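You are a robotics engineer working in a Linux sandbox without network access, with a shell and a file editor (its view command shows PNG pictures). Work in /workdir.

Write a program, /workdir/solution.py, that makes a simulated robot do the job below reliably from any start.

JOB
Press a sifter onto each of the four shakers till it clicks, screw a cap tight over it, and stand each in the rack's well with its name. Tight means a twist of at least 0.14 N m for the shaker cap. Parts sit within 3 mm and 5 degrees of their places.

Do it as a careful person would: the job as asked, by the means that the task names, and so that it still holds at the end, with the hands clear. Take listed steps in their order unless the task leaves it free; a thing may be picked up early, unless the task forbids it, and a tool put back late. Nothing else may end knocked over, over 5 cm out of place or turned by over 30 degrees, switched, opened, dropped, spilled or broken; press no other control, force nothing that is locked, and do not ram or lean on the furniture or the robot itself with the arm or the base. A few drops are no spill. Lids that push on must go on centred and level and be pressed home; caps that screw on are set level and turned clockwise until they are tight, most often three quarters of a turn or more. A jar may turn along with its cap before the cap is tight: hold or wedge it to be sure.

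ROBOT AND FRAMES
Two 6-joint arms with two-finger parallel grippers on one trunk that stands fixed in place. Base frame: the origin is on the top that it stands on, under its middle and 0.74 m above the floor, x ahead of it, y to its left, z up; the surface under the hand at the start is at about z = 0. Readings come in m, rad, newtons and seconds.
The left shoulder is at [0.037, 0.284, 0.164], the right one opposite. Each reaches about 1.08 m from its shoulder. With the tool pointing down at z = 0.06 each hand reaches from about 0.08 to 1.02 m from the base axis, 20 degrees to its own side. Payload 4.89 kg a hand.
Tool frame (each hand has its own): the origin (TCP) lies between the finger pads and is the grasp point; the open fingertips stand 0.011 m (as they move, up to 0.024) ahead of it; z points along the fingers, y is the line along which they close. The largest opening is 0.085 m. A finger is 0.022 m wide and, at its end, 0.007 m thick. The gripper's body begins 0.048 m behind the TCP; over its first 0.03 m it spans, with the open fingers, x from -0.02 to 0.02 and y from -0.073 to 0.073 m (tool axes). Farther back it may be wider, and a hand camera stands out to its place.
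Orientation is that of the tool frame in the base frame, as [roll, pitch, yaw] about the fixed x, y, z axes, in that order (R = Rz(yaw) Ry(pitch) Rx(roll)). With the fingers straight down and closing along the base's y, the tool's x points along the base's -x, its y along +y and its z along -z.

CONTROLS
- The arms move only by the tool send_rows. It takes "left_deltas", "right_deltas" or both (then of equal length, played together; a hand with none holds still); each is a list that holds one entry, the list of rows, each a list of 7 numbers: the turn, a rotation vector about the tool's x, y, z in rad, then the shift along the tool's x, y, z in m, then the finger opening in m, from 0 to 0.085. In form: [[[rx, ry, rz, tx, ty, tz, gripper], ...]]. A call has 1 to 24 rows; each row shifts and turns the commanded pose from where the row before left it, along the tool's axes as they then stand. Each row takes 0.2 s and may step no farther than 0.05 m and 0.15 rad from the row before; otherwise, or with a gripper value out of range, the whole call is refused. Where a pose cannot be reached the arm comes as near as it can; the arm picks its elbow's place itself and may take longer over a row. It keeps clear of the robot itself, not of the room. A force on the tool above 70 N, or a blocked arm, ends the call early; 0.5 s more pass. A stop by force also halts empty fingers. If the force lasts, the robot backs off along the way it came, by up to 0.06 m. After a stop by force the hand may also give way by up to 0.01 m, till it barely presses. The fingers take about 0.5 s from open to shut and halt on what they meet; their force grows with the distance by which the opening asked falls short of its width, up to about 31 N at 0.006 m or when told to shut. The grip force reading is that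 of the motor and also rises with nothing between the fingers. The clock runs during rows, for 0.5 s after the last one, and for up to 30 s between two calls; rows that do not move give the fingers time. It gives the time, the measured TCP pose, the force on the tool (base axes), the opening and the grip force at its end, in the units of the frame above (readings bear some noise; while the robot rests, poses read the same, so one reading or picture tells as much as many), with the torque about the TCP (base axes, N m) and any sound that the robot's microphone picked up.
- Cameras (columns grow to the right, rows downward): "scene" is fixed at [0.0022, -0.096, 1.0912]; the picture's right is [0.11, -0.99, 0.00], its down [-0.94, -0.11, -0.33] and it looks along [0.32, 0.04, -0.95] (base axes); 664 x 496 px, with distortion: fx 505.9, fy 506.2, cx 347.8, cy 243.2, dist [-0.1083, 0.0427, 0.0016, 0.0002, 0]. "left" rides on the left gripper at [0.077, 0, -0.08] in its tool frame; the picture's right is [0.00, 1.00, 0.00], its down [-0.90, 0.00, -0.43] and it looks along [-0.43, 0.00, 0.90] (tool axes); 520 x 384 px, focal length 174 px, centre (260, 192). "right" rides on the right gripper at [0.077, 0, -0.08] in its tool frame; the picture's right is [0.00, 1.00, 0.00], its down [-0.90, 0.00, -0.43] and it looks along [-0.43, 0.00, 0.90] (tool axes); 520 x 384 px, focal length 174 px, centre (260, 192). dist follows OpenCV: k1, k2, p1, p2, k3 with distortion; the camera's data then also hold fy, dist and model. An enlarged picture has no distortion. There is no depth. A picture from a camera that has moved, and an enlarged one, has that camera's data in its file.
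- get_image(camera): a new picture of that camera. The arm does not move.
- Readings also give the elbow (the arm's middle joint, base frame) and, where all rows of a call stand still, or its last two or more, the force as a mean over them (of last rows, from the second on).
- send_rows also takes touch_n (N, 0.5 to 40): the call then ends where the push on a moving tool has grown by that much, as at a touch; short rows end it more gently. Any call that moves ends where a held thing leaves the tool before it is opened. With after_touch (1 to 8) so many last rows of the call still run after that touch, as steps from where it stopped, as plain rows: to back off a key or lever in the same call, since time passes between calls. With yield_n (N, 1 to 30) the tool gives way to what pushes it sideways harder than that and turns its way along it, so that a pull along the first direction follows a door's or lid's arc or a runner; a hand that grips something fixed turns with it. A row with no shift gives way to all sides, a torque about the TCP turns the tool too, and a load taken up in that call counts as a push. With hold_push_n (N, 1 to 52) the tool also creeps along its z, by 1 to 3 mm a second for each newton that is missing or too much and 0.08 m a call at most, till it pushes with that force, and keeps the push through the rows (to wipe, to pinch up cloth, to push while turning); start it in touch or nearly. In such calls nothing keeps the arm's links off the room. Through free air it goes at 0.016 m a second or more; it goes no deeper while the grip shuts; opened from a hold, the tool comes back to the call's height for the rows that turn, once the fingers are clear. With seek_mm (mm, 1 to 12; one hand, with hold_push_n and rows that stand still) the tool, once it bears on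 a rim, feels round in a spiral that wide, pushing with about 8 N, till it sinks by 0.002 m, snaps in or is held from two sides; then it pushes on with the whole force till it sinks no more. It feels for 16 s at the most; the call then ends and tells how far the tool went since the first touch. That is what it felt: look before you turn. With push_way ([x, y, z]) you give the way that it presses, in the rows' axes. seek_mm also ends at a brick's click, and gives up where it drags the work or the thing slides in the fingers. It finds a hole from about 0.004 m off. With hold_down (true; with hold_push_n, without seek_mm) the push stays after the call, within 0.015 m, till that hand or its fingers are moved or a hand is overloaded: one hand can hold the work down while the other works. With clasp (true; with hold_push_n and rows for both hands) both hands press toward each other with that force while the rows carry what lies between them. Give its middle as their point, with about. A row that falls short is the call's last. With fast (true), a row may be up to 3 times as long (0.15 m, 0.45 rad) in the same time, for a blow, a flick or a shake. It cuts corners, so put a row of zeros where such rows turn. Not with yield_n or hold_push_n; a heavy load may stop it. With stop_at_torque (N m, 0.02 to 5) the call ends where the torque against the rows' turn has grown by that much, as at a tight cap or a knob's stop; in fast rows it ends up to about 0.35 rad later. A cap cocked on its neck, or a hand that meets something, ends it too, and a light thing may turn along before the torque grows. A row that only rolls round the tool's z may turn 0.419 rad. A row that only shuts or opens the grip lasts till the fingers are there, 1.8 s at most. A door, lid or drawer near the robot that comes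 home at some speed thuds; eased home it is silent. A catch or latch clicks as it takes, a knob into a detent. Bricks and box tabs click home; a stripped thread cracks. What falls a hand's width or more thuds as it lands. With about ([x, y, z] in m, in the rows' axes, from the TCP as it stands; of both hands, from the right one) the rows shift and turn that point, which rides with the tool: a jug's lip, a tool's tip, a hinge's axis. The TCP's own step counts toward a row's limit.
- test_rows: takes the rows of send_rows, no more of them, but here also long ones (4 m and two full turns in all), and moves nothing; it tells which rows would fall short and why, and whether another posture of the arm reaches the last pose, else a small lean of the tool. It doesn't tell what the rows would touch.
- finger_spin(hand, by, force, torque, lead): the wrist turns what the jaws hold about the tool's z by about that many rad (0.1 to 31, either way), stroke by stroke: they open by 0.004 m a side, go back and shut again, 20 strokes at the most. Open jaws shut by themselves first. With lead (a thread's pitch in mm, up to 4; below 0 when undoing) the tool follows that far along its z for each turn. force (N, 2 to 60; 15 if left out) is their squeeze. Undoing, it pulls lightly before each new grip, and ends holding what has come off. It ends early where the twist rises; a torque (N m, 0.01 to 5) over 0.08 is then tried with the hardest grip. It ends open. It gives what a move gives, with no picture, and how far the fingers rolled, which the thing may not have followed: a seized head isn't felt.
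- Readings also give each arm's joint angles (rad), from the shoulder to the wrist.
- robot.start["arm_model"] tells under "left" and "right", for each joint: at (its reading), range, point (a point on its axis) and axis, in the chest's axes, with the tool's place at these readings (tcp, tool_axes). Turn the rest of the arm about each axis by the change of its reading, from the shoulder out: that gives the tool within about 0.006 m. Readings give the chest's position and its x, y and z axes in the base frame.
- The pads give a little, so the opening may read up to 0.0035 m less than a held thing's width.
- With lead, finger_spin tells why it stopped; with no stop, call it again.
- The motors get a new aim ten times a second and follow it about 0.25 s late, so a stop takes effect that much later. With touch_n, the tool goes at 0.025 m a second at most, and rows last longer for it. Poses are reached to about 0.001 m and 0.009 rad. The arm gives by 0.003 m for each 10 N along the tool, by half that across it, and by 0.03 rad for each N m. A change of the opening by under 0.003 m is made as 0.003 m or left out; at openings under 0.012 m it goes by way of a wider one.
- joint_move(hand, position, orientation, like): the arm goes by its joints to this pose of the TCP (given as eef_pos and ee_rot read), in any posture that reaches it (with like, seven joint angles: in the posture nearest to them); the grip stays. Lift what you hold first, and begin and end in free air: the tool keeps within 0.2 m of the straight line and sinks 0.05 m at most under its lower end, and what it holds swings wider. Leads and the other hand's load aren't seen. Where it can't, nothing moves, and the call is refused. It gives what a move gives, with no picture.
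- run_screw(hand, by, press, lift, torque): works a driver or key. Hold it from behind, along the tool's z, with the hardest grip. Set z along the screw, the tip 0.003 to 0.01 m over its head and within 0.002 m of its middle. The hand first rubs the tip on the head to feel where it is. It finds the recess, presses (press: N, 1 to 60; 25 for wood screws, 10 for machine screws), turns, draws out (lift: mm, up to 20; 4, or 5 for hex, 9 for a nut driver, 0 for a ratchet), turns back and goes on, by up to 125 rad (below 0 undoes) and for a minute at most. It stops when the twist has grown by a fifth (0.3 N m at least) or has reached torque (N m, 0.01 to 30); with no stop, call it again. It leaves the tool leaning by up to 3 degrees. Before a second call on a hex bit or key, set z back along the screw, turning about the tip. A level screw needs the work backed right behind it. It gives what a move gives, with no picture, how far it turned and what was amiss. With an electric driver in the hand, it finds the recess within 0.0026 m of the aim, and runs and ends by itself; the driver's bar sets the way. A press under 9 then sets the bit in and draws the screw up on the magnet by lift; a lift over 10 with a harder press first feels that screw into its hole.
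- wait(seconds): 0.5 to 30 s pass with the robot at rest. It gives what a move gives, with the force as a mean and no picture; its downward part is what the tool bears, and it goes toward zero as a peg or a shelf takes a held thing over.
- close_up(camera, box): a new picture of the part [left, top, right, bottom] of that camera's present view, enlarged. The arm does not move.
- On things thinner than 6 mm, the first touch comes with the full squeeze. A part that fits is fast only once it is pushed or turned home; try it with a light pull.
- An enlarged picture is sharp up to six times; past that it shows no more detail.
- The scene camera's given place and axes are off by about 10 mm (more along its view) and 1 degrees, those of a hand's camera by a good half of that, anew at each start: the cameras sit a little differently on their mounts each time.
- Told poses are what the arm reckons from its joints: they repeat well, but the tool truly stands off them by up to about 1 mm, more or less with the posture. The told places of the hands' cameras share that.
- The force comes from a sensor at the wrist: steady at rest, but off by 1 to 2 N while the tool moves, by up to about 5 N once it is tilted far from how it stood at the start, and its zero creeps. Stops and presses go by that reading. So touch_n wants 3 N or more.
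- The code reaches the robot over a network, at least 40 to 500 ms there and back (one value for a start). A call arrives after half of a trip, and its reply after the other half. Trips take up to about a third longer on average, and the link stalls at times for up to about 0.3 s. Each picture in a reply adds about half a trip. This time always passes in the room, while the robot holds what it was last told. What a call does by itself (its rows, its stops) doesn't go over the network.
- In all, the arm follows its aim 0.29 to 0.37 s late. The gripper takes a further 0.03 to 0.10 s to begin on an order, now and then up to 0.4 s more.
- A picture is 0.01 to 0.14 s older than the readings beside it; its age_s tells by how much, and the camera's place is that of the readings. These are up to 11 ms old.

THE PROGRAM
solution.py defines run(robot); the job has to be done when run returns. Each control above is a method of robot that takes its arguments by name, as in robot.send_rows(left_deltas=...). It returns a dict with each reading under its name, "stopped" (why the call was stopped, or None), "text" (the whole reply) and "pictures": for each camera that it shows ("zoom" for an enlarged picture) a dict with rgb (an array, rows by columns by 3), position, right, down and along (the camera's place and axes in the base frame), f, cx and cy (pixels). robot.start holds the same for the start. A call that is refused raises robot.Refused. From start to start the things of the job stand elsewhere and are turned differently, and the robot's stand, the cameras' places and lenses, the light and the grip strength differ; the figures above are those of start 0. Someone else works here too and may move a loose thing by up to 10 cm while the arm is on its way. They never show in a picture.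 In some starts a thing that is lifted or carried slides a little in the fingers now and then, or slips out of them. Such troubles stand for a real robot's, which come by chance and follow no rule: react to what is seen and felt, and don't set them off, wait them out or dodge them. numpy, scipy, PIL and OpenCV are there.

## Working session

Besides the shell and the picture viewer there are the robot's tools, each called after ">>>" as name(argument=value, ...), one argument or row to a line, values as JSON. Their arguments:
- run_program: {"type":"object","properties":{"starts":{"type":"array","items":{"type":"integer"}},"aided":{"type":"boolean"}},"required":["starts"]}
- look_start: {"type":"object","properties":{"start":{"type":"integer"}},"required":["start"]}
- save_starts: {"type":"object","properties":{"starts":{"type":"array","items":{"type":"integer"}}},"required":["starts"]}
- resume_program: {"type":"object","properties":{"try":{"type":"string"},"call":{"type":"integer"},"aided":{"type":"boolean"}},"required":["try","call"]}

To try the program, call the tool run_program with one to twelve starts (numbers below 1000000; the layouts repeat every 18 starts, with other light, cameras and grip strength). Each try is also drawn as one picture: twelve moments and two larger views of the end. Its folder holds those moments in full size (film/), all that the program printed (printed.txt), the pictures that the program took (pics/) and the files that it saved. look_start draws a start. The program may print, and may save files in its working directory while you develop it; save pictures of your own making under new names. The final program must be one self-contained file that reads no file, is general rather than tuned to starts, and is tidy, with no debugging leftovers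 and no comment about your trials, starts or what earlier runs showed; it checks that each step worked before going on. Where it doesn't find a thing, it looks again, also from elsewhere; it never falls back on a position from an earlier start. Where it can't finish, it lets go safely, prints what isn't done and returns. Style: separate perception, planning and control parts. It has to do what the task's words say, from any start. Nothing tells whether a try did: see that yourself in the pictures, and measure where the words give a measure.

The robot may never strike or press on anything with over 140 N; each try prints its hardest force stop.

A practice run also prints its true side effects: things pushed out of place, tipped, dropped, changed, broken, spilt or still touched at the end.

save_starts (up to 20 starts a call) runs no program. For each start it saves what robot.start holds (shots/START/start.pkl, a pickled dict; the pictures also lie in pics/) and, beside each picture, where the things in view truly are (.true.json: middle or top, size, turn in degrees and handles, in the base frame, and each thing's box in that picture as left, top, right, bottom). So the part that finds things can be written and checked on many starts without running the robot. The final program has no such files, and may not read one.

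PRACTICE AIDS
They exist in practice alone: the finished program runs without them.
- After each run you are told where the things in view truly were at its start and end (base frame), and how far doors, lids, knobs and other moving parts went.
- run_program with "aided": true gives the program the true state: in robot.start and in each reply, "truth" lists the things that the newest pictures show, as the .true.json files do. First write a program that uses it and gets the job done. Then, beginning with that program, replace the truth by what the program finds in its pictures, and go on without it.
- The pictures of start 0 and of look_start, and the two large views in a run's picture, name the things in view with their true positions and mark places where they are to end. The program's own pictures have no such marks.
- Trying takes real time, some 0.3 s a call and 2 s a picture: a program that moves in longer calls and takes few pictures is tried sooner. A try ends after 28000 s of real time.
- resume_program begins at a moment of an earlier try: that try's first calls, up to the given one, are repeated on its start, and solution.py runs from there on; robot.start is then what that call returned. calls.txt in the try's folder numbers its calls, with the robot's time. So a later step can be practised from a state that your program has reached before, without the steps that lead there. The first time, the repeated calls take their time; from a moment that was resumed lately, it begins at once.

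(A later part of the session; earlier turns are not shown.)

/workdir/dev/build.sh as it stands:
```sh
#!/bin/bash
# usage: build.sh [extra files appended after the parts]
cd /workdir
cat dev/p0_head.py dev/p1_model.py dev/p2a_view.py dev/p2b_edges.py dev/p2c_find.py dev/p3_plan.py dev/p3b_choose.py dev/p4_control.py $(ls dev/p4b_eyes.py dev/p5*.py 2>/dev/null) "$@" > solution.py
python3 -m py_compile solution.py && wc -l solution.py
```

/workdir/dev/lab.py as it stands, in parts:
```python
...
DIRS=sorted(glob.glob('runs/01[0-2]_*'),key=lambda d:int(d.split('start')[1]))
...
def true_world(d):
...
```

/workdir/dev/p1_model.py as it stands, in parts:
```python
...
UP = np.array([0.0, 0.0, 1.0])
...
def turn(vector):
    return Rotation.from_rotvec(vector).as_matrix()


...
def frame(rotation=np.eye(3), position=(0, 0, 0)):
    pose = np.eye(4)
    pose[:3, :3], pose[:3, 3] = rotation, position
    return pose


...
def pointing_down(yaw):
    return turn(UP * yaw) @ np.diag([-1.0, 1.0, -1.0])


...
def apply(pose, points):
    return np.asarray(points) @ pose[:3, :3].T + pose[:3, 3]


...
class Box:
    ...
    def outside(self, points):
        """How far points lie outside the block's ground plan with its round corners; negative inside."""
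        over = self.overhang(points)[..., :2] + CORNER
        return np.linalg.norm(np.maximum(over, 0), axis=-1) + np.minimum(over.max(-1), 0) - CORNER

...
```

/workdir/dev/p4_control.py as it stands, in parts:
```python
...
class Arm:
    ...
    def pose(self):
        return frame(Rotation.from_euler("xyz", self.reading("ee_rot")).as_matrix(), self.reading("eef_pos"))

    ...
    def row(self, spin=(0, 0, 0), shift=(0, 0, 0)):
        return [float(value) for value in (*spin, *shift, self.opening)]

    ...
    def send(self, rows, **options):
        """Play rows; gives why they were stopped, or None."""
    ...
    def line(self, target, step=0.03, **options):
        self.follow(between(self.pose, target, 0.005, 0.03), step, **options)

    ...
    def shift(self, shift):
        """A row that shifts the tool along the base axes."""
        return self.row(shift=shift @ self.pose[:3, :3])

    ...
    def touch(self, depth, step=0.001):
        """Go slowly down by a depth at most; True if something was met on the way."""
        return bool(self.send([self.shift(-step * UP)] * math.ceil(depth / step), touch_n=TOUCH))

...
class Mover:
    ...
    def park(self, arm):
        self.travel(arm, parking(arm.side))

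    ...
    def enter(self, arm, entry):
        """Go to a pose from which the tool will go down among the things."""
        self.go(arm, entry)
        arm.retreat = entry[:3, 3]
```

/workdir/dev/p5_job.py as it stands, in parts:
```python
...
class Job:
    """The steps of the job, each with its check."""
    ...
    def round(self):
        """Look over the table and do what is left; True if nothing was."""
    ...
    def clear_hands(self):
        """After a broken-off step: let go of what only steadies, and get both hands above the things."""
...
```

>>> run_program(
  starts=[3],
  aided=true,
)

```text
start 3: the program ran to its end; ended at 331 s after 190 calls; force stops 0; side effects: none; picture: runs/015_start3/film.png
truly, at the start (base frame, m): shaker rack middle [0.35, 0.04, 0.014], turned -90.0 degrees; salt shaker middle [0.468, -0.314, 0.05], turned 46.0 degrees; pepper shaker middle [0.427, 0.324, 0.05], turned 101.0 degrees; garlic shaker middle [0.28, -0.427, 0.05], turned -64.0 degrees; cayenne shaker middle [0.181, 0.249, 0.04], turned 173.0 degrees; sifter middle [0.233, 0.001, 0.005], turned 18.0 degrees; shaker cap middle [0.379, -0.179, 0.022], turned -118.0 degrees; sifter middle [0.462, 0.105, 0.005], turned -89.0 degrees; shaker cap middle [0.506, 0.415, 0.022], turned -41.0 degrees; sifter middle [0.447, -0.074, 0.005], turned -108.0 degrees; shaker cap middle [0.247, -0.286, 0.022], turned 56.0 degrees; sifter middle [0.256, 0.49, 0.015], turned -174.0 degrees; shaker cap middle [0.313, 0.515, 0.017], turned 82.0 degrees; leaflet middle [0.607, 0.071, 0.133], turned -87.0 degrees; green board middle [0.369, -0.278, 0.005], turned -70.0 degrees; green board middle [0.348, 0.353, 0.005], turned -109.0 degrees
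truly, at the end (base frame, m): shaker rack middle [0.35, 0.04, 0.014], turned -90.0 degrees; salt shaker middle [0.468, -0.314, 0.05], turned 46.0 degrees; pepper shaker middle [0.225, 0.001, 0.04], turned -63.0 degrees; garlic shaker middle [0.28, -0.427, 0.05], turned -64.0 degrees; cayenne shaker middle [0.181, 0.249, 0.04], turned 173.0 degrees; shaker cap middle [0.379, -0.179, 0.022], turned -118.0 degrees; sifter middle [0.462, 0.105, 0.005], turned -89.0 degrees; shaker cap middle [0.506, 0.415, 0.022], turned -41.0 degrees; sifter middle [0.447, -0.074, 0.005], turned -108.0 degrees; shaker cap middle [0.247, -0.286, 0.022], turned 56.0 degrees; sifter middle [0.256, 0.49, 0.015], turned -174.0 degrees; shaker cap middle [0.225, 0.001, 0.074], turned 44.0 degrees; green board middle [0.348, 0.353, 0.005], turned -109.0 degrees; green board middle [0.369, -0.278, 0.005], turned -70.0 degrees; leaflet middle [0.607, 0.071, 0.133], turned -87.0 degrees
00 stop True wound -0.63 top [320.8, 1.5, 241.9] F [-2.0, 0.7, 1.3] Tz -0.25
  [170 t294] ! stopped in row 2 (left hand): the torque grew by the amount asked; the commanded pose is now the measured one
  [170 t294] screw 3.00 stop True wound -0.61 top [320.9, 1.6, 242.0] F [-0.5, -1.2, -0.1] Tz -0.27
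  [171 t295] ! stopped in row 2 (left hand): the torque grew by the amount asked; the commanded pose is now the measured one
  [171 t295] screw 3.00 stop True wound -0.59 top [321.0, 1.9, 241.7] F [1.7, -0.5, -2.3] Tz -0.25
  [172 t296] ! stopped in row 2 (left hand): the torque grew by the amount asked; the commanded pose is now the measured one
  [172 t296] screw 3.00 stop True wound -0.57 top [321.0, 2.0, 241.5] F [-1.3, 0.8, 1.3] Tz -0.25
  [173 t297] ! stopped in row 2 (left hand): the torque grew by the amount asked; the commanded pose is now the measured one
  [173 t297] screw 3.00 stop True wound -0.54 top [320.8, 2.4, 241.4] F [-1.5, 1.5, 0.9] Tz -0.25
  [174 t298] ! stopped in row 2 (left hand): the torque grew by the amount asked; the commanded pose is now the measured one
  [174 t298] screw 3.00 stop True wound -0.51 top [320.8, 2.5, 241.6] F [0.0, 0.4, 0.1] Tz -0.23
  [175 t299] ! stopped in row 2 (left hand): the torque grew by the amount asked; the commanded pose is now the measured one
  [175 t299] screw 3.00 stop True wound -0.48 top [320.8, 2.9, 241.5] F [-2.1, 1.2, 3.4] Tz -0.26
  [176 t300] ! stopped in row 2 (left hand): the torque grew by the amount asked; the commanded pose is now the measured one
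  [176 t300] screw 3.00 stop True wound -0.46 top [320.7, 3.0, 241.6] F [-1.7, 1.4, 2.6] Tz -0.25
  [177 t301] ! stopped in row 2 (left hand): the torque grew by the amount asked; the commanded pose is now the measured one
  [177 t301] screw 3.00 stop True wound -0.44 top [320.7, 3.1, 241.8] F [-0.3, 1.6, -2.0] Tz -0.26
Looking again: the cap of the pepper shaker does not get tight.
  [184 t316] held pepper shaker s0.58 at [-6.1, -0.3, 49.3] moved [-6.4, 0.3, 0.3] lean [1.8, -0.0] err [-0.5, -0.4, -0.5] tilt 1.8/1
  [187 t325] touch True pepper shaker foot [225.0, 0.4, -0.0] F [0.6, 0.6, 0.4]
Not done: the salt shaker: its sifter is not on, its cap is not on, its cap is not tight.
Not done: the pepper shaker: its cap is not tight.
Not done: the garlic shaker: its sifter is not on, its cap is not on, its cap is not tight.
Not done: the cayenne shaker: its sifter is not on, its cap is not on, its cap is not tight.
  [190 t331] end pics 39 cpu 27
```

```bash
cd /workdir && grep -v '! stopped in row . (left hand): the torque' runs/015_start3/printed.txt | cut -c1-200 | sed -n 8,44p; grep screw runs/015_start3/printed.txt | awk '{print $NF}' | tr '\n' ' '
```

```text
  [64 t117] held pepper shaker s0.46 at [0.2, -0.2, 15.1] moved [-0.2, -0.2, 0.6] lean [-1.4, -0.4] err [0.1, 0.0, -0.4] tilt 1.2/0
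  [67 t125] touch True pepper shaker foot [180.6, -75.9, -0.1] F [-0.3, 0.1, 0.7]
  [69 t128] == press_sifter pepper
  [71 t132] sees sifter s0.71 [232.8, 1.3, 5.0] shift 0.6 err [-0.2, 0.3, 0.0] tilt 0.0/0
  [77 t143] seize left sifter gap 0.0377 gf 34.7 lean 0.00
  [79 t145] held sifter s0.49 at [-0.4, -0.3, 18.7] moved [-0.6, -0.3, -0.4] lean [-1.1, -0.1] err [-0.6, -0.1, -0.3] tilt 1.2/0
  [81 t147] sees pepper shaker s0.54 [180.7, -76.4, 40.0] shift 1.6 err [-0.3, -0.4, 0.0] tilt 0.0/0
  [82 t147] held sifter s0.43 at [-0.6, -0.1, 18.8] moved [-0.2, 0.2, 0.0] lean [-1.0, -0.0] err [-0.5, -0.2, 0.3] tilt 0.2/1
  [83 t149] bring [180.7, -76.4, 83.0] left [0.1, -0.1, -0.3] calls 1 tilt 0.4 W [[0.0, 0.3, 0.5], [-0.05, 0.0, 0.0]]
  [84 t152] touch True sifter foot [181.0, -76.4, 73.6] F [0.9, 0.1, 1.6]
  [89 t157] ! heard: snap
  [90 t158] press True F [-2.0, 1.2, 15.1] tcp 95.7
  [92 t162] == start_cap pepper
  [94 t170] sees cap s0.60 [312.9, 514.5, 17.3] shift 0.2 err [-0.1, -0.5, 0.3] tilt 16.1/16
  [101 t182] seize left cap gap 0.0445 gf 34.3 lean 0.00
  [103 t184] held cap s0.64 at [0.7, -0.2, 13.1] moved [0.0, -0.2, -0.6] lean [0.0, 0.2] err [-0.4, -0.4, 0.9] tilt 16.3/17
  [105 t189] sees pepper shaker s0.55 [181.4, -76.7, 40.0] shift 0.8 err [0.4, 0.3, 0.0] tilt 0.0/0
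  [106 t189] held cap s0.68 at [0.5, -0.5, 13.6] moved [-0.2, -0.3, 0.4] lean [0.2, 0.2] err [0.3, -0.4, -0.5] tilt 0.3/1
  [111 t196] bring [181.4, -76.7, 85.0] left [0.7, -0.3, 0.7] calls 5 tilt 0.2 W [[0.3, 0.3, 0.6], [-0.04, 0.04, -0.02]]
  [112 t200] touch True cap foot [182.2, -77.2, 68.5] F [0.1, 0.2, 1.0]
  [114 t209] screw 5.70 stop False wound 2.85 top [181.8, -77.9, 88.8] F [1.7, 0.3, 7.5] Tz -0.01
  [120 t219] seize left cap gap 0.0445 gf 34.6 lean 0.00
  [122 t228] screw 5.70 stop False wound 2.85 top [181.9, -78.7, 86.2] F [-0.6, 1.6, 5.0] Tz 0.0
  [124 t230] sees pepper shaker s0.00 None
  [124 t230] == tighten left
  [128 t244] held pepper shaker s0.61 at [0.3, -0.6, 49.0] moved [-0.0, -0.6, 0.2] lean [0.2, 0.1] err [0.1, 0.3, 0.2] tilt 0.5/1
  [137 t261] seize right pepper shaker gap 0.0432 gf 34.5 lean 1.58
  [138 t263] screw 3.00 stop True wound -1.49 top [319.9, -0.2, 244.4] F [-0.6, 0.2, 2.7] Tz -0.08
  [139 t264] screw 3.00 stop True wound -1.33 top [319.8, -0.3, 244.3] F [0.8, 0.7, -3.5] Tz -0.16
  [140 t266] screw 3.00 stop True wound -1.30 top [320.1, -0.3, 244.2] F [1.4, -2.7, -1.9] Tz -0.15
  [141 t267] screw 3.00 stop True wound -1.29 top [320.1, -0.2, 243.9] F [-3.0, 3.9, 5.7] Tz -0.2
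  [142 t268] screw 3.00 stop True wound -1.26 top [320.1, -0.3, 244.0] F [2.5, -1.7, -5.2] Tz -0.19
  [143 t268] screw 3.00 stop True wound -1.24 top [320.3, -0.1, 244.0] F [3.1, -3.4, -5.2] Tz -0.14
  [144 t269] screw 3.00 stop True wound -1.22 top [320.5, 0.0, 243.8] F [0.1, -0.7, 0.6] Tz -0.19
  [145 t270] screw 3.00 stop True wound -1.19 top [320.7, 0.0, 243.9] F [0.3, -0.9, 0.0] Tz -0.22
  [146 t271] screw 3.00 stop True wound -1.18 top [320.8, 0.0, 243.7] F [-3.0, 3.2, 5.5] Tz -0.25
  [147 t272] screw 3.00 stop True wound -1.15 top [320.8, 0.0, 243.6] F [-3.1, 2.4, 4.3] Tz -0.24
-0.01 0.0 -0.08 -0.16 -0.15 -0.2 -0.19 -0.14 -0.19 -0.22 -0.25 -0.24 -0.26 -0.25 -0.27 -0.17 -0.24 -0.27 -0.23 -0.23 -0.27 -0.26 -0.26 -0.25 -0.25 -0.24 -0.24 -0.22 -0.26 -0.25 -0.27 -0.19 -0.26 -0.25 -0.27 -0.25 -0.25 -0.25 -0.23 -0.26 -0.25 -0.26 
```

```bash
cd /workdir && cat > dev/x_sign.py <<'EOF'

def run(robot):
    job=Job(robot); M=job.mover
    for arm in M.arms.values(): arm.retreat=np.maximum(arm.pose[:3,3],[-9,-9,.35])
    job.clear_hands()
    for side,y in (('left',0.12),('right',-0.12)):
        a=M.arms[side]
        R=turn([0.15,0,0])@pointing_down(0)
        M.enter(a,frame(R,(0.33,y*1.25,0.16)) if False else frame(R,(0.2,y,0.16)))
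        goal=a.pose[:3,3].copy()
        for k,d in enumerate([(.0005,0,0),(.0005,0,0),(-.0003,0,0),(0,.0003,0),(0,.0003,0),(0,-.001,0),(.0002,.0002,0),(0,0,0),(0,0,0),(.002,0,0),(-.002,0,0)]):
            d=np.array(d); p=a.pose[:3,3]; a.send([a.shift(d),a.row()]); goal+=d
            print(side,'step',d*1000,'moved',((a.pose[:3,3]-p)*1000).round(1),'sum err',((a.pose[:3,3]-goal)*1000).round(1))
        a.line(frame(R,(0.2,y,0.04))); w=a.wrench
        print('touch',a.touch(0.04),a.pose[:3,3]); a.send([a.shift(-.003*UP),a.row(),a.row()])
        tips=apply(a.pose,[[0,.046,.011],[0,-.046,.011]]); c=tips[tips[:,2].argmin()]-a.pose[:3,3]
        for k in range(2):
            F,T=a.wrench-w; print(side,'F',F.round(1),'T',T.round(2),'c x F',np.cross(c,F).round(2))
            a.send([a.shift(np.array([.003,0,0])),a.row(),a.row()])
        M.park(a)
EOF
dev/build.sh dev/x_sign.py; grep -h "start 3" /dev/null; python3 - <<'EOF'
import sys; sys.path.insert(0,'/workdir/dev')
from lab import *
for d in DIRS:
    W=true_world(d); print(d[14:],round(min(np.linalg.norm(p.centre[:2]-q) for p in W.parts for q in ([.2,.12],[.2,-.12])),3),round(float(min(W.rack.outside(np.array([.2,y,0])) for y in (.12,-.12))),3),end=' | ')
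EOF
```

```text
2165 solution.py
1 0.003 0.083 | 6 0.041 0.104 | 18 0.045 0.065 | 20 0.052 0.099 | 21 0.123 0.104 | 22 0.037 0.07 | 23 0.062 0.114 | 25 0.086 0.099 | 26 0.033 0.12 | 27 0.033 0.106 | 28 0.032 0.104 | 29 0.066 0.104 | 30 0.035 0.098 | 31 0.076 0.003 | 32 0.075 0.076 | 33 0.096 0.095 | 34 0.06 0.094 | 35 0.024 0.11 | 
```

```bash
cd /workdir; ls dev; wc -l dev/p*.py; cat dev/build.sh; cat dev/x_sign.py
```

```text
axes.pkl
base.py
build.sh
cal.pkl
col.pkl
collect.py
data.py
exp_common.py
gridview.py
lab.py
mont.py
p0_head.py
p1_model.py
p2a_view.py
p2b_edges.py
p2c_find.py
p3_plan.py
p3b_choose.py
p4_control.py
p4b_eyes.py
p5_job.py
selfcol.py
shots.py
t_cal.py
t_capdim.py
t_col.py
t_col2.py
t_dbg.py
t_dim.py
t_false.py
t_find.py
t_gen.py
t_held.py
t_hold.py
t_meas.py
t_plan.py
t_tint.py
t_why.py
v1.py
v2.py
v3.py
v4.py
v5.py
x_guard.py
x_log.py
x_sign.py
   22 dev/p0_head.py
  335 dev/p1_model.py
  151 dev/p2a_view.py
  144 dev/p2b_edges.py
  304 dev/p2c_find.py
  203 dev/p3_plan.py
  235 dev/p3b_choose.py
  250 dev/p4_control.py
  165 dev/p4b_eyes.py
  336 dev/p5_job.py
 2145 total
#!/bin/bash
# usage: build.sh [extra files appended after the parts]
cd /workdir
cat dev/p0_head.py dev/p1_model.py dev/p2a_view.py dev/p2b_edges.py dev/p2c_find.py dev/p3_plan.py dev/p3b_choose.py dev/p4_control.py $(ls dev/p4b_eyes.py dev/p5*.py 2>/dev/null) "$@" > solution.py
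python3 -m py_compile solution.py && wc -l solution.py

def run(robot):
    job=Job(robot); M=job.mover
    for arm in M.arms.values(): arm.retreat=np.maximum(arm.pose[:3,3],[-9,-9,.35])
    job.clear_hands()
    for side,y in (('left',0.12),('right',-0.12)):
        a=M.arms[side]
        R=turn([0.15,0,0])@pointing_down(0)
        M.enter(a,frame(R,(0.33,y*1.25,0.16)) if False else frame(R,(0.2,y,0.16)))
        goal=a.pose[:3,3].copy()
        for k,d in enumerate([(.0005,0,0),(.0005,0,0),(-.0003,0,0),(0,.0003,0),(0,.0003,0),(0,-.001,0),(.0002,.0002,0),(0,0,0),(0,0,0),(.002,0,0),(-.002,0,0)]):
            d=np.array(d); p=a.pose[:3,3]; a.send([a.shift(d),a.row()]); goal+=d
            print(side,'step',d*1000,'moved',((a.pose[:3,3]-p)*1000).round(1),'sum err',((a.pose[:3,3]-goal)*1000).round(1))
        a.line(frame(R,(0.2,y,0.04))); w=a.wrench
        print('touch',a.touch(0.04),a.pose[:3,3]); a.send([a.shift(-.003*UP),a.row(),a.row()])
        tips=apply(a.pose,[[0,.046,.011],[0,-.046,.011]]); c=tips[tips[:,2].argmin()]-a.pose[:3,3]
        for k in range(2):
            F,T=a.wrench-w; print(side,'F',F.round(1),'T',T.round(2),'c x F',np.cross(c,F).round(2))
            a.send([a.shift(np.array([.003,0,0])),a.row(),a.row()])
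        M.park(a)
```

```bash
cd /workdir; cat dev/p0_head.py dev/p1_model.py dev/p4_control.py
```

```text
"""Assemble the shaker set: sifter on, cap screwed tight, shaker into its well.

Parts of the program:
  model       sizes of the things, arm kinematics and body shapes
  perception  finding and measuring things with the hand cameras
  planning    collision checks, grasps, free spots and paths
  control     moves, grips and touches of the two arms
  job         the steps of the job, each with its check
"""
import contextlib
import functools
import itertools
import math
from dataclasses import dataclass, field, replace

import cv2
import numpy as np
from scipy import ndimage
from scipy.optimize import least_squares
from scipy.sparse.csgraph import dijkstra
from scipy.spatial.transform import Rotation


# ============================================================================
# Model
# ============================================================================

SIDES = ("left", "right")
UP = np.array([0.0, 0.0, 1.0])
FULL_OPEN = 0.085
RELEASE = 0.014
BOARD = 0.010
CORNER = 0.012
RADIUS = {"shaker": 0.022, "sifter": 0.019, "cap": 0.0225}
HEIGHT = {"shaker": 0.080, "sifter": 0.010, "cap": 0.023}
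RISE = {"sifter": 0.002, "cap": 0.0035}
RACK = np.array([0.092, 0.264, 0.028])
WELLS = np.array([(0.010, y, RACK[2]) for y in (0.096, 0.032, -0.032, -0.096)])
WELL_FLOOR = 0.006
LEAFLET_LEAN = 0.47
CAMERA = np.array([0.077, 0.0, -0.08])


def unit(v):
    v = np.asarray(v, float)
    return v / np.linalg.norm(v, axis=-1, keepdims=True)


def turn(vector):
    return Rotation.from_rotvec(vector).as_matrix()


def turn_vector(matrix):
    return Rotation.from_matrix(matrix).as_rotvec()


def heading(angle):
    return np.array([math.cos(angle), math.sin(angle), 0.0])


def angle_between(a, b):
    return math.acos(np.clip(unit(a) @ unit(b), -1, 1))


def across(axis):
    """Two unit vectors at right angles to the axis; the first is level."""
    first = np.cross(UP, axis)
    first = unit(first) if np.linalg.norm(first) > 1e-6 else np.array([0.0, 1.0, 0.0])
    return first, np.cross(axis, first)


def frame(rotation=np.eye(3), position=(0, 0, 0)):
    pose = np.eye(4)
    pose[:3, :3], pose[:3, 3] = rotation, position
    return pose


def tool_axes(along, closing):
    return np.column_stack([np.cross(closing, along), closing, along])


def aligning(a, b):
    """The least turn that takes direction a to direction b."""
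    return Rotation.align_vectors([b], [a])[0].as_matrix()


def pointing_down(yaw):
    return turn(UP * yaw) @ np.diag([-1.0, 1.0, -1.0])


def shifted(pose, shift):
    return frame(pose[:3, :3], pose[:3, 3] + shift)


def apply(pose, points):
    return np.asarray(points) @ pose[:3, :3].T + pose[:3, 3]


def between(start, end, step=0.01, step_turn=0.05):
    """Poses along the straight way from start to end, the start left out."""
    spin = turn_vector(start[:3, :3].T @ end[:3, :3])
    shift = end[:3, 3] - start[:3, 3]
    count = max(1, math.ceil(np.linalg.norm(shift) / step), math.ceil(np.linalg.norm(spin) / step_turn))
    share = np.arange(1, count + 1)[:, None] / count
    poses = np.tile(np.eye(4), (count, 1, 1))
    poses[:, :3, :3] = start[:3, :3] @ turn(share * spin)
    poses[:, :3, 3] = start[:3, 3] + share * shift
    return poses


def fingertip(gap):
    """How far the fingertips stand ahead of the TCP at an opening."""
    return float(np.interp(gap, [0, 0.02, 0.04, 0.06, 0.075, 0.085],
                           [0.0245, 0.0242, 0.0223, 0.0186, 0.0145, 0.011]))


@dataclass(eq=False)
class Part:
    """A shaker, sifter or cap: a cylinder whose axis points from foot to top."""

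    kind: str
    centre: np.ndarray
    axis: np.ndarray
    name: str = ""
    fitted: tuple = ()

    @property
    def radius(self):
        return RADIUS["cap" if "cap" in self.fitted else self.kind]

    @property
    def height(self):
        return HEIGHT[self.kind]

    @property
    def foot(self):
        return self.centre - self.axis * self.height / 2

    @property
    def top(self):
        return self.foot + self.axis * (self.height + sum(RISE[kind] for kind in self.fitted))

    @property
    def tilt(self):
        return math.acos(min(1.0, abs(self.axis[2])))

    @property
    def lying(self):
        return self.tilt > 1

    @property
    def label(self):
        return f"{self.name} {self.kind}".strip()

    @property
    def pose(self):
        return frame(np.column_stack([*across(self.axis), self.axis]), self.foot)

    def placed(self, pose):
        """The same part with its foot and axis as in the pose."""
        return replace(self, centre=apply(pose, UP * self.height / 2), axis=pose[:3, 2])

    def standing(self, foot):
        return self.placed(frame(position=foot))

    def moved(self, pose):
        return replace(self, centre=apply(pose, self.centre), axis=pose[:3, :3] @ self.axis)

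    def spheres(self):
        """Spheres that roughly fill the part: rings at its two ends and a core."""
        ball = min(0.007, self.height / 2)
        first, second = across(self.axis)
        ring = np.array([math.cos(a) * first + math.sin(a) * second for a in np.arange(8) * math.pi / 4])
        levels = np.linspace(self.foot + ball * self.axis, self.top - ball * self.axis,
                             4 if self.kind == "shaker" else 2)
        centres = (levels[:, None] + (self.radius - ball) * ring).reshape(-1, 3)
        return np.column_stack([centres, np.full(len(centres), ball)])


@dataclass(eq=False)
class Box:
    """A block that stands on the xy plane of its pose."""

    pose: np.ndarray
    size: np.ndarray

    def overhang(self, points):
        local = (points - self.pose[:3, 3]) @ self.pose[:3, :3]
        return np.abs(local - UP * self.size[2] / 2) - self.size / 2

    def distance(self, points):
        over = self.overhang(points)
        return np.linalg.norm(np.maximum(over, 0), axis=-1) + np.minimum(over.max(-1), 0)

    def outside(self, points):
        """How far points lie outside the block's ground plan with its round corners; negative inside."""
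        over = self.overhang(points)[..., :2] + CORNER
        return np.linalg.norm(np.maximum(over, 0), axis=-1) + np.minimum(over.max(-1), 0) - CORNER

    def corners(self, margin=0.0):
        signs = np.array(list(itertools.product((-1, 1), repeat=3)))
        return apply(self.pose, signs * (self.size / 2 + margin) + UP * self.size[2] / 2)


def leaflet_box(foot, width=0.42):
    """The leaning leaflet and the room behind it, from the pose of the middle of its lower edge."""
    return Box(foot @ frame(turn([0, LEAFLET_LEAN, 0])) @ frame(position=(0.06, 0, 0)), np.array([0.12, width, 0.298]))


@dataclass
class World:
    """What is known of the table. Walls may stand at its far and left edges."""

    parts: list = field(default_factory=list)
    boards: list = field(default_factory=list)
    leaflet: list = field(default_factory=lambda: [leaflet_box(frame(position=(x, 0, 0)), 0.76) for x in (0.45, 0.53)])
    rack: Box = None
    wells: tuple = ()
    near: float = -0.05
    far: float = 0.67
    left: float = 0.55
    right: float = -0.55

    def on_table(self, points, margin=0.0):
        x, y = points[..., 0], points[..., 1]
        return (x > self.near + margin) & (x < self.far - margin) & (y > self.right + margin) & (y < self.left - margin)

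    def off_boards(self, points):
        return np.min([board.outside(points) for board in self.boards] + [np.ones(points.shape[:-1])], 0)

    def ground(self, points):
        return BOARD * (self.off_boards(points) < 0)

    def shaker(self, name):
        return next((part for part in self.parts if part.name == name), None)

    def replace(self, old, new):
        self.parts = [part for part in self.parts if part is not old] + ([new] if new else [])

    def of_kind(self, kind):
        return [part for part in self.parts if part.kind == kind]

    def well(self, name):
        """The middle of the floor of the well with a name."""
        return apply(self.rack.pose, WELLS[self.wells.index(name)] * [1, 1, 0] + UP * WELL_FLOOR)

    def in_well(self, shaker):
        return "cap" in shaker.fitted and np.linalg.norm(shaker.foot - self.well(shaker.name)) < 0.008


POLE = np.array([[[0, 0, 0.0], [0, 0, 0.035]], [[-0.09, 0, 0.092], [0.062, 0, 0.092]],
                 [[0, 0, 0.1], [-0.19, 0, 1.05]]])
POLE_RADII = np.array([0.052, 0.028, 0.02])


def hand_spheres(gap):
    """Spheres (x, y, z, radius) that cover the hand, in the tool frame."""
    tip, half = fingertip(gap), gap / 2
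    knuckle = (0.052 + 0.14 * gap, -0.062 - 0.22 * gap)
    spheres = [(0, 0, -0.072, 0.026), (0, 0, -0.115, 0.040), (0, 0, -0.15, 0.040),
               (0.081, 0, -0.098, 0.021), (0.053, 0, -0.113, 0.012), (-0.040, 0, -0.100, 0.026)]
    for side in (-1, 1):
        spheres.append((0, side * 0.022, -0.082, 0.025))
        for x in (-0.0075, 0, 0.0075):
            spheres.append((x, side * (half + 0.0035), tip - 0.0035, 0.0036))
        for x in (-0.005, 0.005):
            spheres += [(x, side * (half + 0.007), tip - back, 0.007) for back in (0.013, 0.025, 0.037)]
        wrist = np.array([half + 0.021, tip - 0.051])
        for share, x in itertools.product((0, 0.5, 1), (-0.006, 0.006)):
            y, z = wrist + share * (np.array(knuckle) - wrist)
            spheres.append((x, side * y, z, 0.013))
    return np.array(spheres)


class Kinematics:
    """One six-joint arm with its elbow up. The left arm mirrors the right one."""

    LINK_RADII = np.array([0.076, 0.062, 0.060, 0.052, 0.058, 0.040, 0.041, 0.041, 0.041])

    def __init__(self, side, model, chest):
        real = [0, 1, 3, 4, 5, 6]
        points = np.array(model["point"])[real] + chest
        lift_axis = np.array(model["axis"][1])
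        self.mirror = np.array([1.0, -1.0 if side == "left" else 1.0, 1.0])
        self.base = points[0]
        self.limits = np.array(model["range"])[real]
        sideways = np.abs((points - self.base) @ lift_axis)
        self.shoulder_offset, self.elbow_offset, self.wrist_offset = sideways[[1, 2, 4]]
        flat = points - np.outer((points - self.base) @ lift_axis, lift_axis)
        self.upper, self.fore = np.linalg.norm(np.diff(flat[1:4], axis=0), axis=1)
        self.wrist = abs((points[5] - points[4]) @ model["axis"][5])
        self.hand = abs((model["tcp"] + chest - points[4]) @ model["axis"][6])

    @staticmethod
    def _plane(swing):
        zero = np.zeros_like(swing)
        return (np.stack([np.cos(swing), np.sin(swing), zero], -1),
                np.stack([-np.sin(swing), np.cos(swing), zero], -1))

    @staticmethod
    def _wrist_axes(ahead, aside, pitch, bend):
        pitch, bend = pitch[:, None], bend[:, None]
        outward = np.cos(pitch) * ahead - np.sin(pitch) * UP
        under = -np.sin(pitch) * ahead - np.cos(pitch) * UP
        return (-outward, np.sin(bend) * aside - np.cos(bend) * under,
                np.sin(bend) * under + np.cos(bend) * aside)

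    def forward(self, joints):
        """Tool poses and the end points of the link capsules for rows of joint angles."""
        q = np.atleast_2d(joints)
        ahead, aside = self._plane(q[:, 0])
        x, y, z = self._wrist_axes(ahead, aside, q[:, 1] + q[:, 2] - q[:, 3], q[:, 4])
        lift, bent, roll = q[:, 1:2], q[:, 1:2] + q[:, 2:3], q[:, 5:6]
        upper = np.sin(lift) * ahead + np.cos(lift) * UP
        elbow = self.upper * upper
        wrist = elbow + self.fore * (np.sin(bent) * ahead + np.cos(bent) * UP)
        shoulder, inner = self.shoulder_offset * aside, self.elbow_offset * aside
        bend = wrist + self.wrist_offset * aside
        centre = bend - self.wrist * x
        floor = np.zeros_like(ahead) - self.base[2] * UP
        links = [(floor, floor + 0.02 * UP), (floor + 0.06 * UP, 0.02 * UP + 0 * floor),
                 (0.04 * aside, shoulder + 0.02 * aside), (shoulder, shoulder + elbow),
                 (elbow + inner + 0.02 * aside, elbow + shoulder + 0.01 * aside),
                 (elbow + inner, wrist + inner), (wrist - 0.015 * aside, bend),
                 (bend + 0.02 * x, centre), (centre - 0.02 * z, centre + 0.07 * z)]
        poses = np.tile(np.eye(4), (len(q), 1, 1))
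        axes = np.stack([np.cos(roll) * x + np.sin(roll) * y, np.cos(roll) * y - np.sin(roll) * x, z], -1)
        poses[:, :3, :3] = axes * np.outer(self.mirror, self.mirror)
        poses[:, :3, 3] = (centre + self.hand * z) * self.mirror + self.base
        return poses, np.array(links).transpose(2, 0, 1, 3) * self.mirror + self.base

    def inverse(self, poses):
        """Joint angles for tool poses; NaN where out of reach or near a singular posture."""
        poses = np.reshape(poses, (-1, 4, 4))
        axes = poses[:, :3, :3] * np.outer(self.mirror, self.mirror)
        tool_x, tool_z = axes[:, :, 0], axes[:, :, 2]
        centre = (poses[:, :3, 3] - self.base) * self.mirror - self.hand * tool_z
        radius = np.hypot(centre[:, 0], centre[:, 1])
        with np.errstate(invalid="ignore", divide="ignore"):
            swing = np.arctan2(centre[:, 1], centre[:, 0]) - np.arcsin(self.wrist_offset / radius)
            ahead, aside = self._plane(swing)
            bend = np.arccos(np.sum(tool_z * aside, 1))
            pitch = np.arctan2(-np.sum(tool_z * ahead, 1), -tool_z[:, 2])
            x, y, _ = self._wrist_axes(ahead, aside, pitch, bend)
            roll = np.arctan2(np.sum(tool_x * y, 1), np.sum(tool_x * x, 1))
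            out = np.sum(centre * ahead, 1) - self.wrist * np.cos(pitch)
            rise = centre[:, 2] + self.wrist * np.sin(pitch)
            elbow = np.arccos((out ** 2 + rise ** 2 - self.upper ** 2 - self.fore ** 2)
                              / (2 * self.upper * self.fore))
            lift = np.arctan2(out, rise) - np.arctan2(self.fore * np.sin(elbow),
                                                     self.upper + self.fore * np.cos(elbow))
            q = np.stack([swing, lift, elbow, lift + elbow - pitch, bend, roll], 1)
            good = (np.all((q > self.limits[:, 0] + 0.04) & (q < self.limits[:, 1] - 0.04), 1)
                    & (elbow > 0.35) & (np.sin(bend) > 0.3) & (radius > self.wrist_offset + 0.04))
        q[~good] = np.nan
        return q



# ============================================================================
# Control
# ============================================================================

ROW_SHIFT = 0.049
ROW_TURN = 0.148
ROW_ROLL = 0.41
TOUCH = 4.0
GUARD = 6.0


class Trouble(Exception):
    """A step did not work out; the job looks again and retries."""


class NoWay(Trouble):
    """The planner knows no free way; nothing has moved."""


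class Link:
    """The line to the robot: keeps the last readings and what was heard."""

    def __init__(self, robot):
        self.robot, self.last, self.sounds = robot, robot.start, []

    def call(self, control, **arguments):
        try:
            reply = getattr(self.robot, control)(**arguments)
        except self.robot.Refused as refusal:
            raise Trouble(f"a call was refused: {refusal}") from refusal
        if "left_eef_pos" in reply:
            self.last = reply
        self.sounds += [line for line in reply["text"].splitlines() if line.startswith("heard")]
        return reply


class Arm:
    """One arm: its last readings and its moves.

    held: the part in the fingers, in the tool frame.
    retreat: while the tool is down among the things, the place to which it can go straight back.
    """

    def __init__(self, link, side):
        self.link, self.side = link, side
        self.opening, self.held, self.retreat = FULL_OPEN, None, None

    def reading(self, name):
        return np.array(self.link.last[f"{self.side}_{name}"], float)

    @property
    def pose(self):
        return frame(Rotation.from_euler("xyz", self.reading("ee_rot")).as_matrix(), self.reading("eef_pos"))

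    @property
    def joints(self):
        return np.delete(self.reading("joint angles"), 2)

    @property
    def gap(self):
        return float(self.reading("finger_gap"))

    @property
    def wrench(self):
        return np.array([self.reading("ft_force"), self.reading("wrist_torque")])

    @property
    def wound(self):
        """How far the wrist is turned clockwise from its middle."""
        return self.joints[5] * (1 if self.side == "right" else -1)

    @property
    def load(self):
        """The held part in the base frame."""
        return self.held.moved(self.pose)

    @property
    def stance(self):
        return Stance(self.side, self.joints, self.gap, self.held)

    def row(self, spin=(0, 0, 0), shift=(0, 0, 0)):
        return [float(value) for value in (*spin, *shift, self.opening)]

    def rows_through(self, poses, step):
        """Rows from the present pose through the given ones; they start and end gently."""
        rows, last = [], self.pose
        for index, pose in enumerate(poses):
            if index + 1 < len(poses):
                leap = np.linalg.inv(last) @ poses[index + 1]
                ease = min(1.0, 0.5 + 0.25 * len(rows))
                if (np.linalg.norm(leap[:3, 3]) < step * ease
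                        and np.linalg.norm(turn_vector(leap[:3, :3])) < 0.98 * ROW_TURN * ease):
                    continue
            for stop in between(last, pose, min(ROW_SHIFT, 1.1 * step), ROW_TURN):
                change = np.linalg.inv(last) @ stop
                rows.append(self.row(turn_vector(change[:3, :3]), change[:3, 3]))
                last = stop
        return rows

    def send(self, rows, **options):
        """Play rows; gives why they were stopped, or None."""
        for first in range(0, len(rows), 24):
            stopped = self.link.call("send_rows", **{f"{self.side}_deltas": [rows[first:first + 24]]}, **options)["stopped"]
            if self.held and not self.spans(self.held):
                lost, self.held = self.held, None
                raise Trouble(f"the {lost.label} slipped out of the {self.side} hand")
            if stopped:
                return stopped
        return None

    def rest(self, count, **options):
        return self.send([self.row()] * count, **options)

    def miss(self, target):
        pose = self.pose
        return np.linalg.norm(pose[:3, 3] - target[:3, 3]), np.linalg.norm(turn_vector(pose[:3, :3].T @ target[:3, :3]))

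    def follow(self, poses, step=0.045, **options):
        stopped = self.send(self.rows_through(poses, step), **options)
        distance, angle = self.miss(poses[-1])
        if stopped or distance > 0.008 or angle > 0.05:
            raise Trouble(f"the {self.side} arm did not arrive ({stopped or 'it fell short'})")

    def line(self, target, step=0.03, **options):
        self.follow(between(self.pose, target, 0.005, 0.03), step, **options)

    def settle(self, target):
        """Go straight to a pose and take out what error remains."""
        for _ in range(3):
            distance, angle = self.miss(target)
            if distance < 0.0004 and angle < 0.008:
                break
            self.line(target)

    def shift(self, shift):
        """A row that shifts the tool along the base axes."""
        return self.row(shift=shift @ self.pose[:3, :3])

    def bring(self, foot):
        """Hold the part upright with its foot exactly at a point."""
        self.line(posing(self.pose, self.held, self.held.standing(foot)))
        for _ in range(4):
            error = foot - self.load.foot
            if np.linalg.norm(error[:2]) < 0.0002:
                break
            self.send([self.shift(error), self.row()])

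    def touch(self, depth, step=0.001):
        """Go slowly down by a depth at most; True if something was met on the way."""
        return bool(self.send([self.shift(-step * UP)] * math.ceil(depth / step), touch_n=TOUCH))

    def feel_in(self, mouth, seat, outside):
        """Lower the held part through a mouth till it meets the height of its seat; True if it did.

        Where it lands on the rim instead, the torque tells on which side, and it is set off a little:
        toward that side if it goes outside the rim, away from it if it goes inside.
        """
        for _ in range(6):
            self.bring(mouth + UP * 0.003)
            free = self.wrench
            if not self.touch(mouth[2] - seat + 0.007):
                return False
            if self.load.foot[2] < seat + 0.003:
                return self.load.foot[2] > seat - 0.003
            self.send([self.shift(-0.0015 * UP), self.row(), self.row()])
            force, torque = self.wrench - free
            torque -= np.cross(self.load.foot - self.pose[:3, 3], force)
            mouth = mouth + (0.0008 if outside else -0.0008) * unit(np.cross(force, torque) * [1, 1, 0] + 1e-9)
            self.send([self.shift(UP * (mouth[2] + 0.005 - self.load.foot[2]))])
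        return False

    def roll(self, angle):
        count = math.ceil(abs(angle) / ROW_ROLL)
        if count and self.send([self.row(UP * angle / count)] * count):
            raise Trouble(f"the {self.side} wrist was blocked")

    def screw(self, angle, lead=0.0, **options):
        """Turn the held part clockwise about its own axis, and advance by the lead for each turn."""
        count, inward = math.ceil(angle / ROW_TURN), -self.held.axis
        step = inward * angle / count
        return self.send([self.row(step, step * lead / math.tau)] * count, about=self.held.top.tolist(), **options)

    def spans(self, part):
        return -0.005 < self.gap - 2 * part.radius < 0.002

    def grip(self, opening):
        if opening != self.opening:
            self.opening = opening
            self.rest(1)

    def seize(self, part):
        """Shut the fingers on a part; they centre it between them."""
        self.grip(0.0)
        if not self.spans(part):
            raise Trouble(f"the {self.side} hand missed the {part.label}")
        held = part.moved(np.linalg.inv(self.pose))
        self.held = replace(held, centre=held.centre * [1, 0, 1], axis=unit(held.axis * [1, 0, 1]))

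    def release(self):
        """Open the fingers a little; gives the part as it was left."""
        part, self.held = self.load, None
        self.grip(2 * part.radius + RELEASE)
        return part

    def back_out(self):
        if self.retreat is not None:
            self.line(frame(self.pose[:3, :3], self.retreat))
            self.retreat = None


class Mover:
    """Moves the two arms about above the things."""

    def __init__(self, link, planner):
        self.planner = planner
        self.arms = {side: Arm(link, side) for side in SIDES}

    def other(self, arm):
        return self.arms[SIDES[arm.side == "left"]]

    def travel(self, arm, pose):
        arm.back_out()
        distance, angle = arm.miss(pose)
        if distance > 0.002 or angle > 0.01:
            path = self.planner.route(arm.stance, self.planner.solve(arm.side, pose)[0], self.other(arm).stance)
            if path is None:
                raise NoWay(f"the {arm.side} arm has no free way")
            arm.follow(path)

    def park(self, arm):
        self.travel(arm, parking(arm.side))

    def park_both(self):
        first, second = self.arms.values()
        with contextlib.suppress(NoWay):
            self.park(first)
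        self.park(second)
        self.park(first)

    def go(self, arm, pose):
        """Take one arm to a pose, with the other one out of its way."""
        self.park(self.other(arm))
        self.travel(arm, pose)

    def enter(self, arm, entry):
        """Go to a pose from which the tool will go down among the things."""
        self.go(arm, entry)
        arm.retreat = entry[:3, 3]
```

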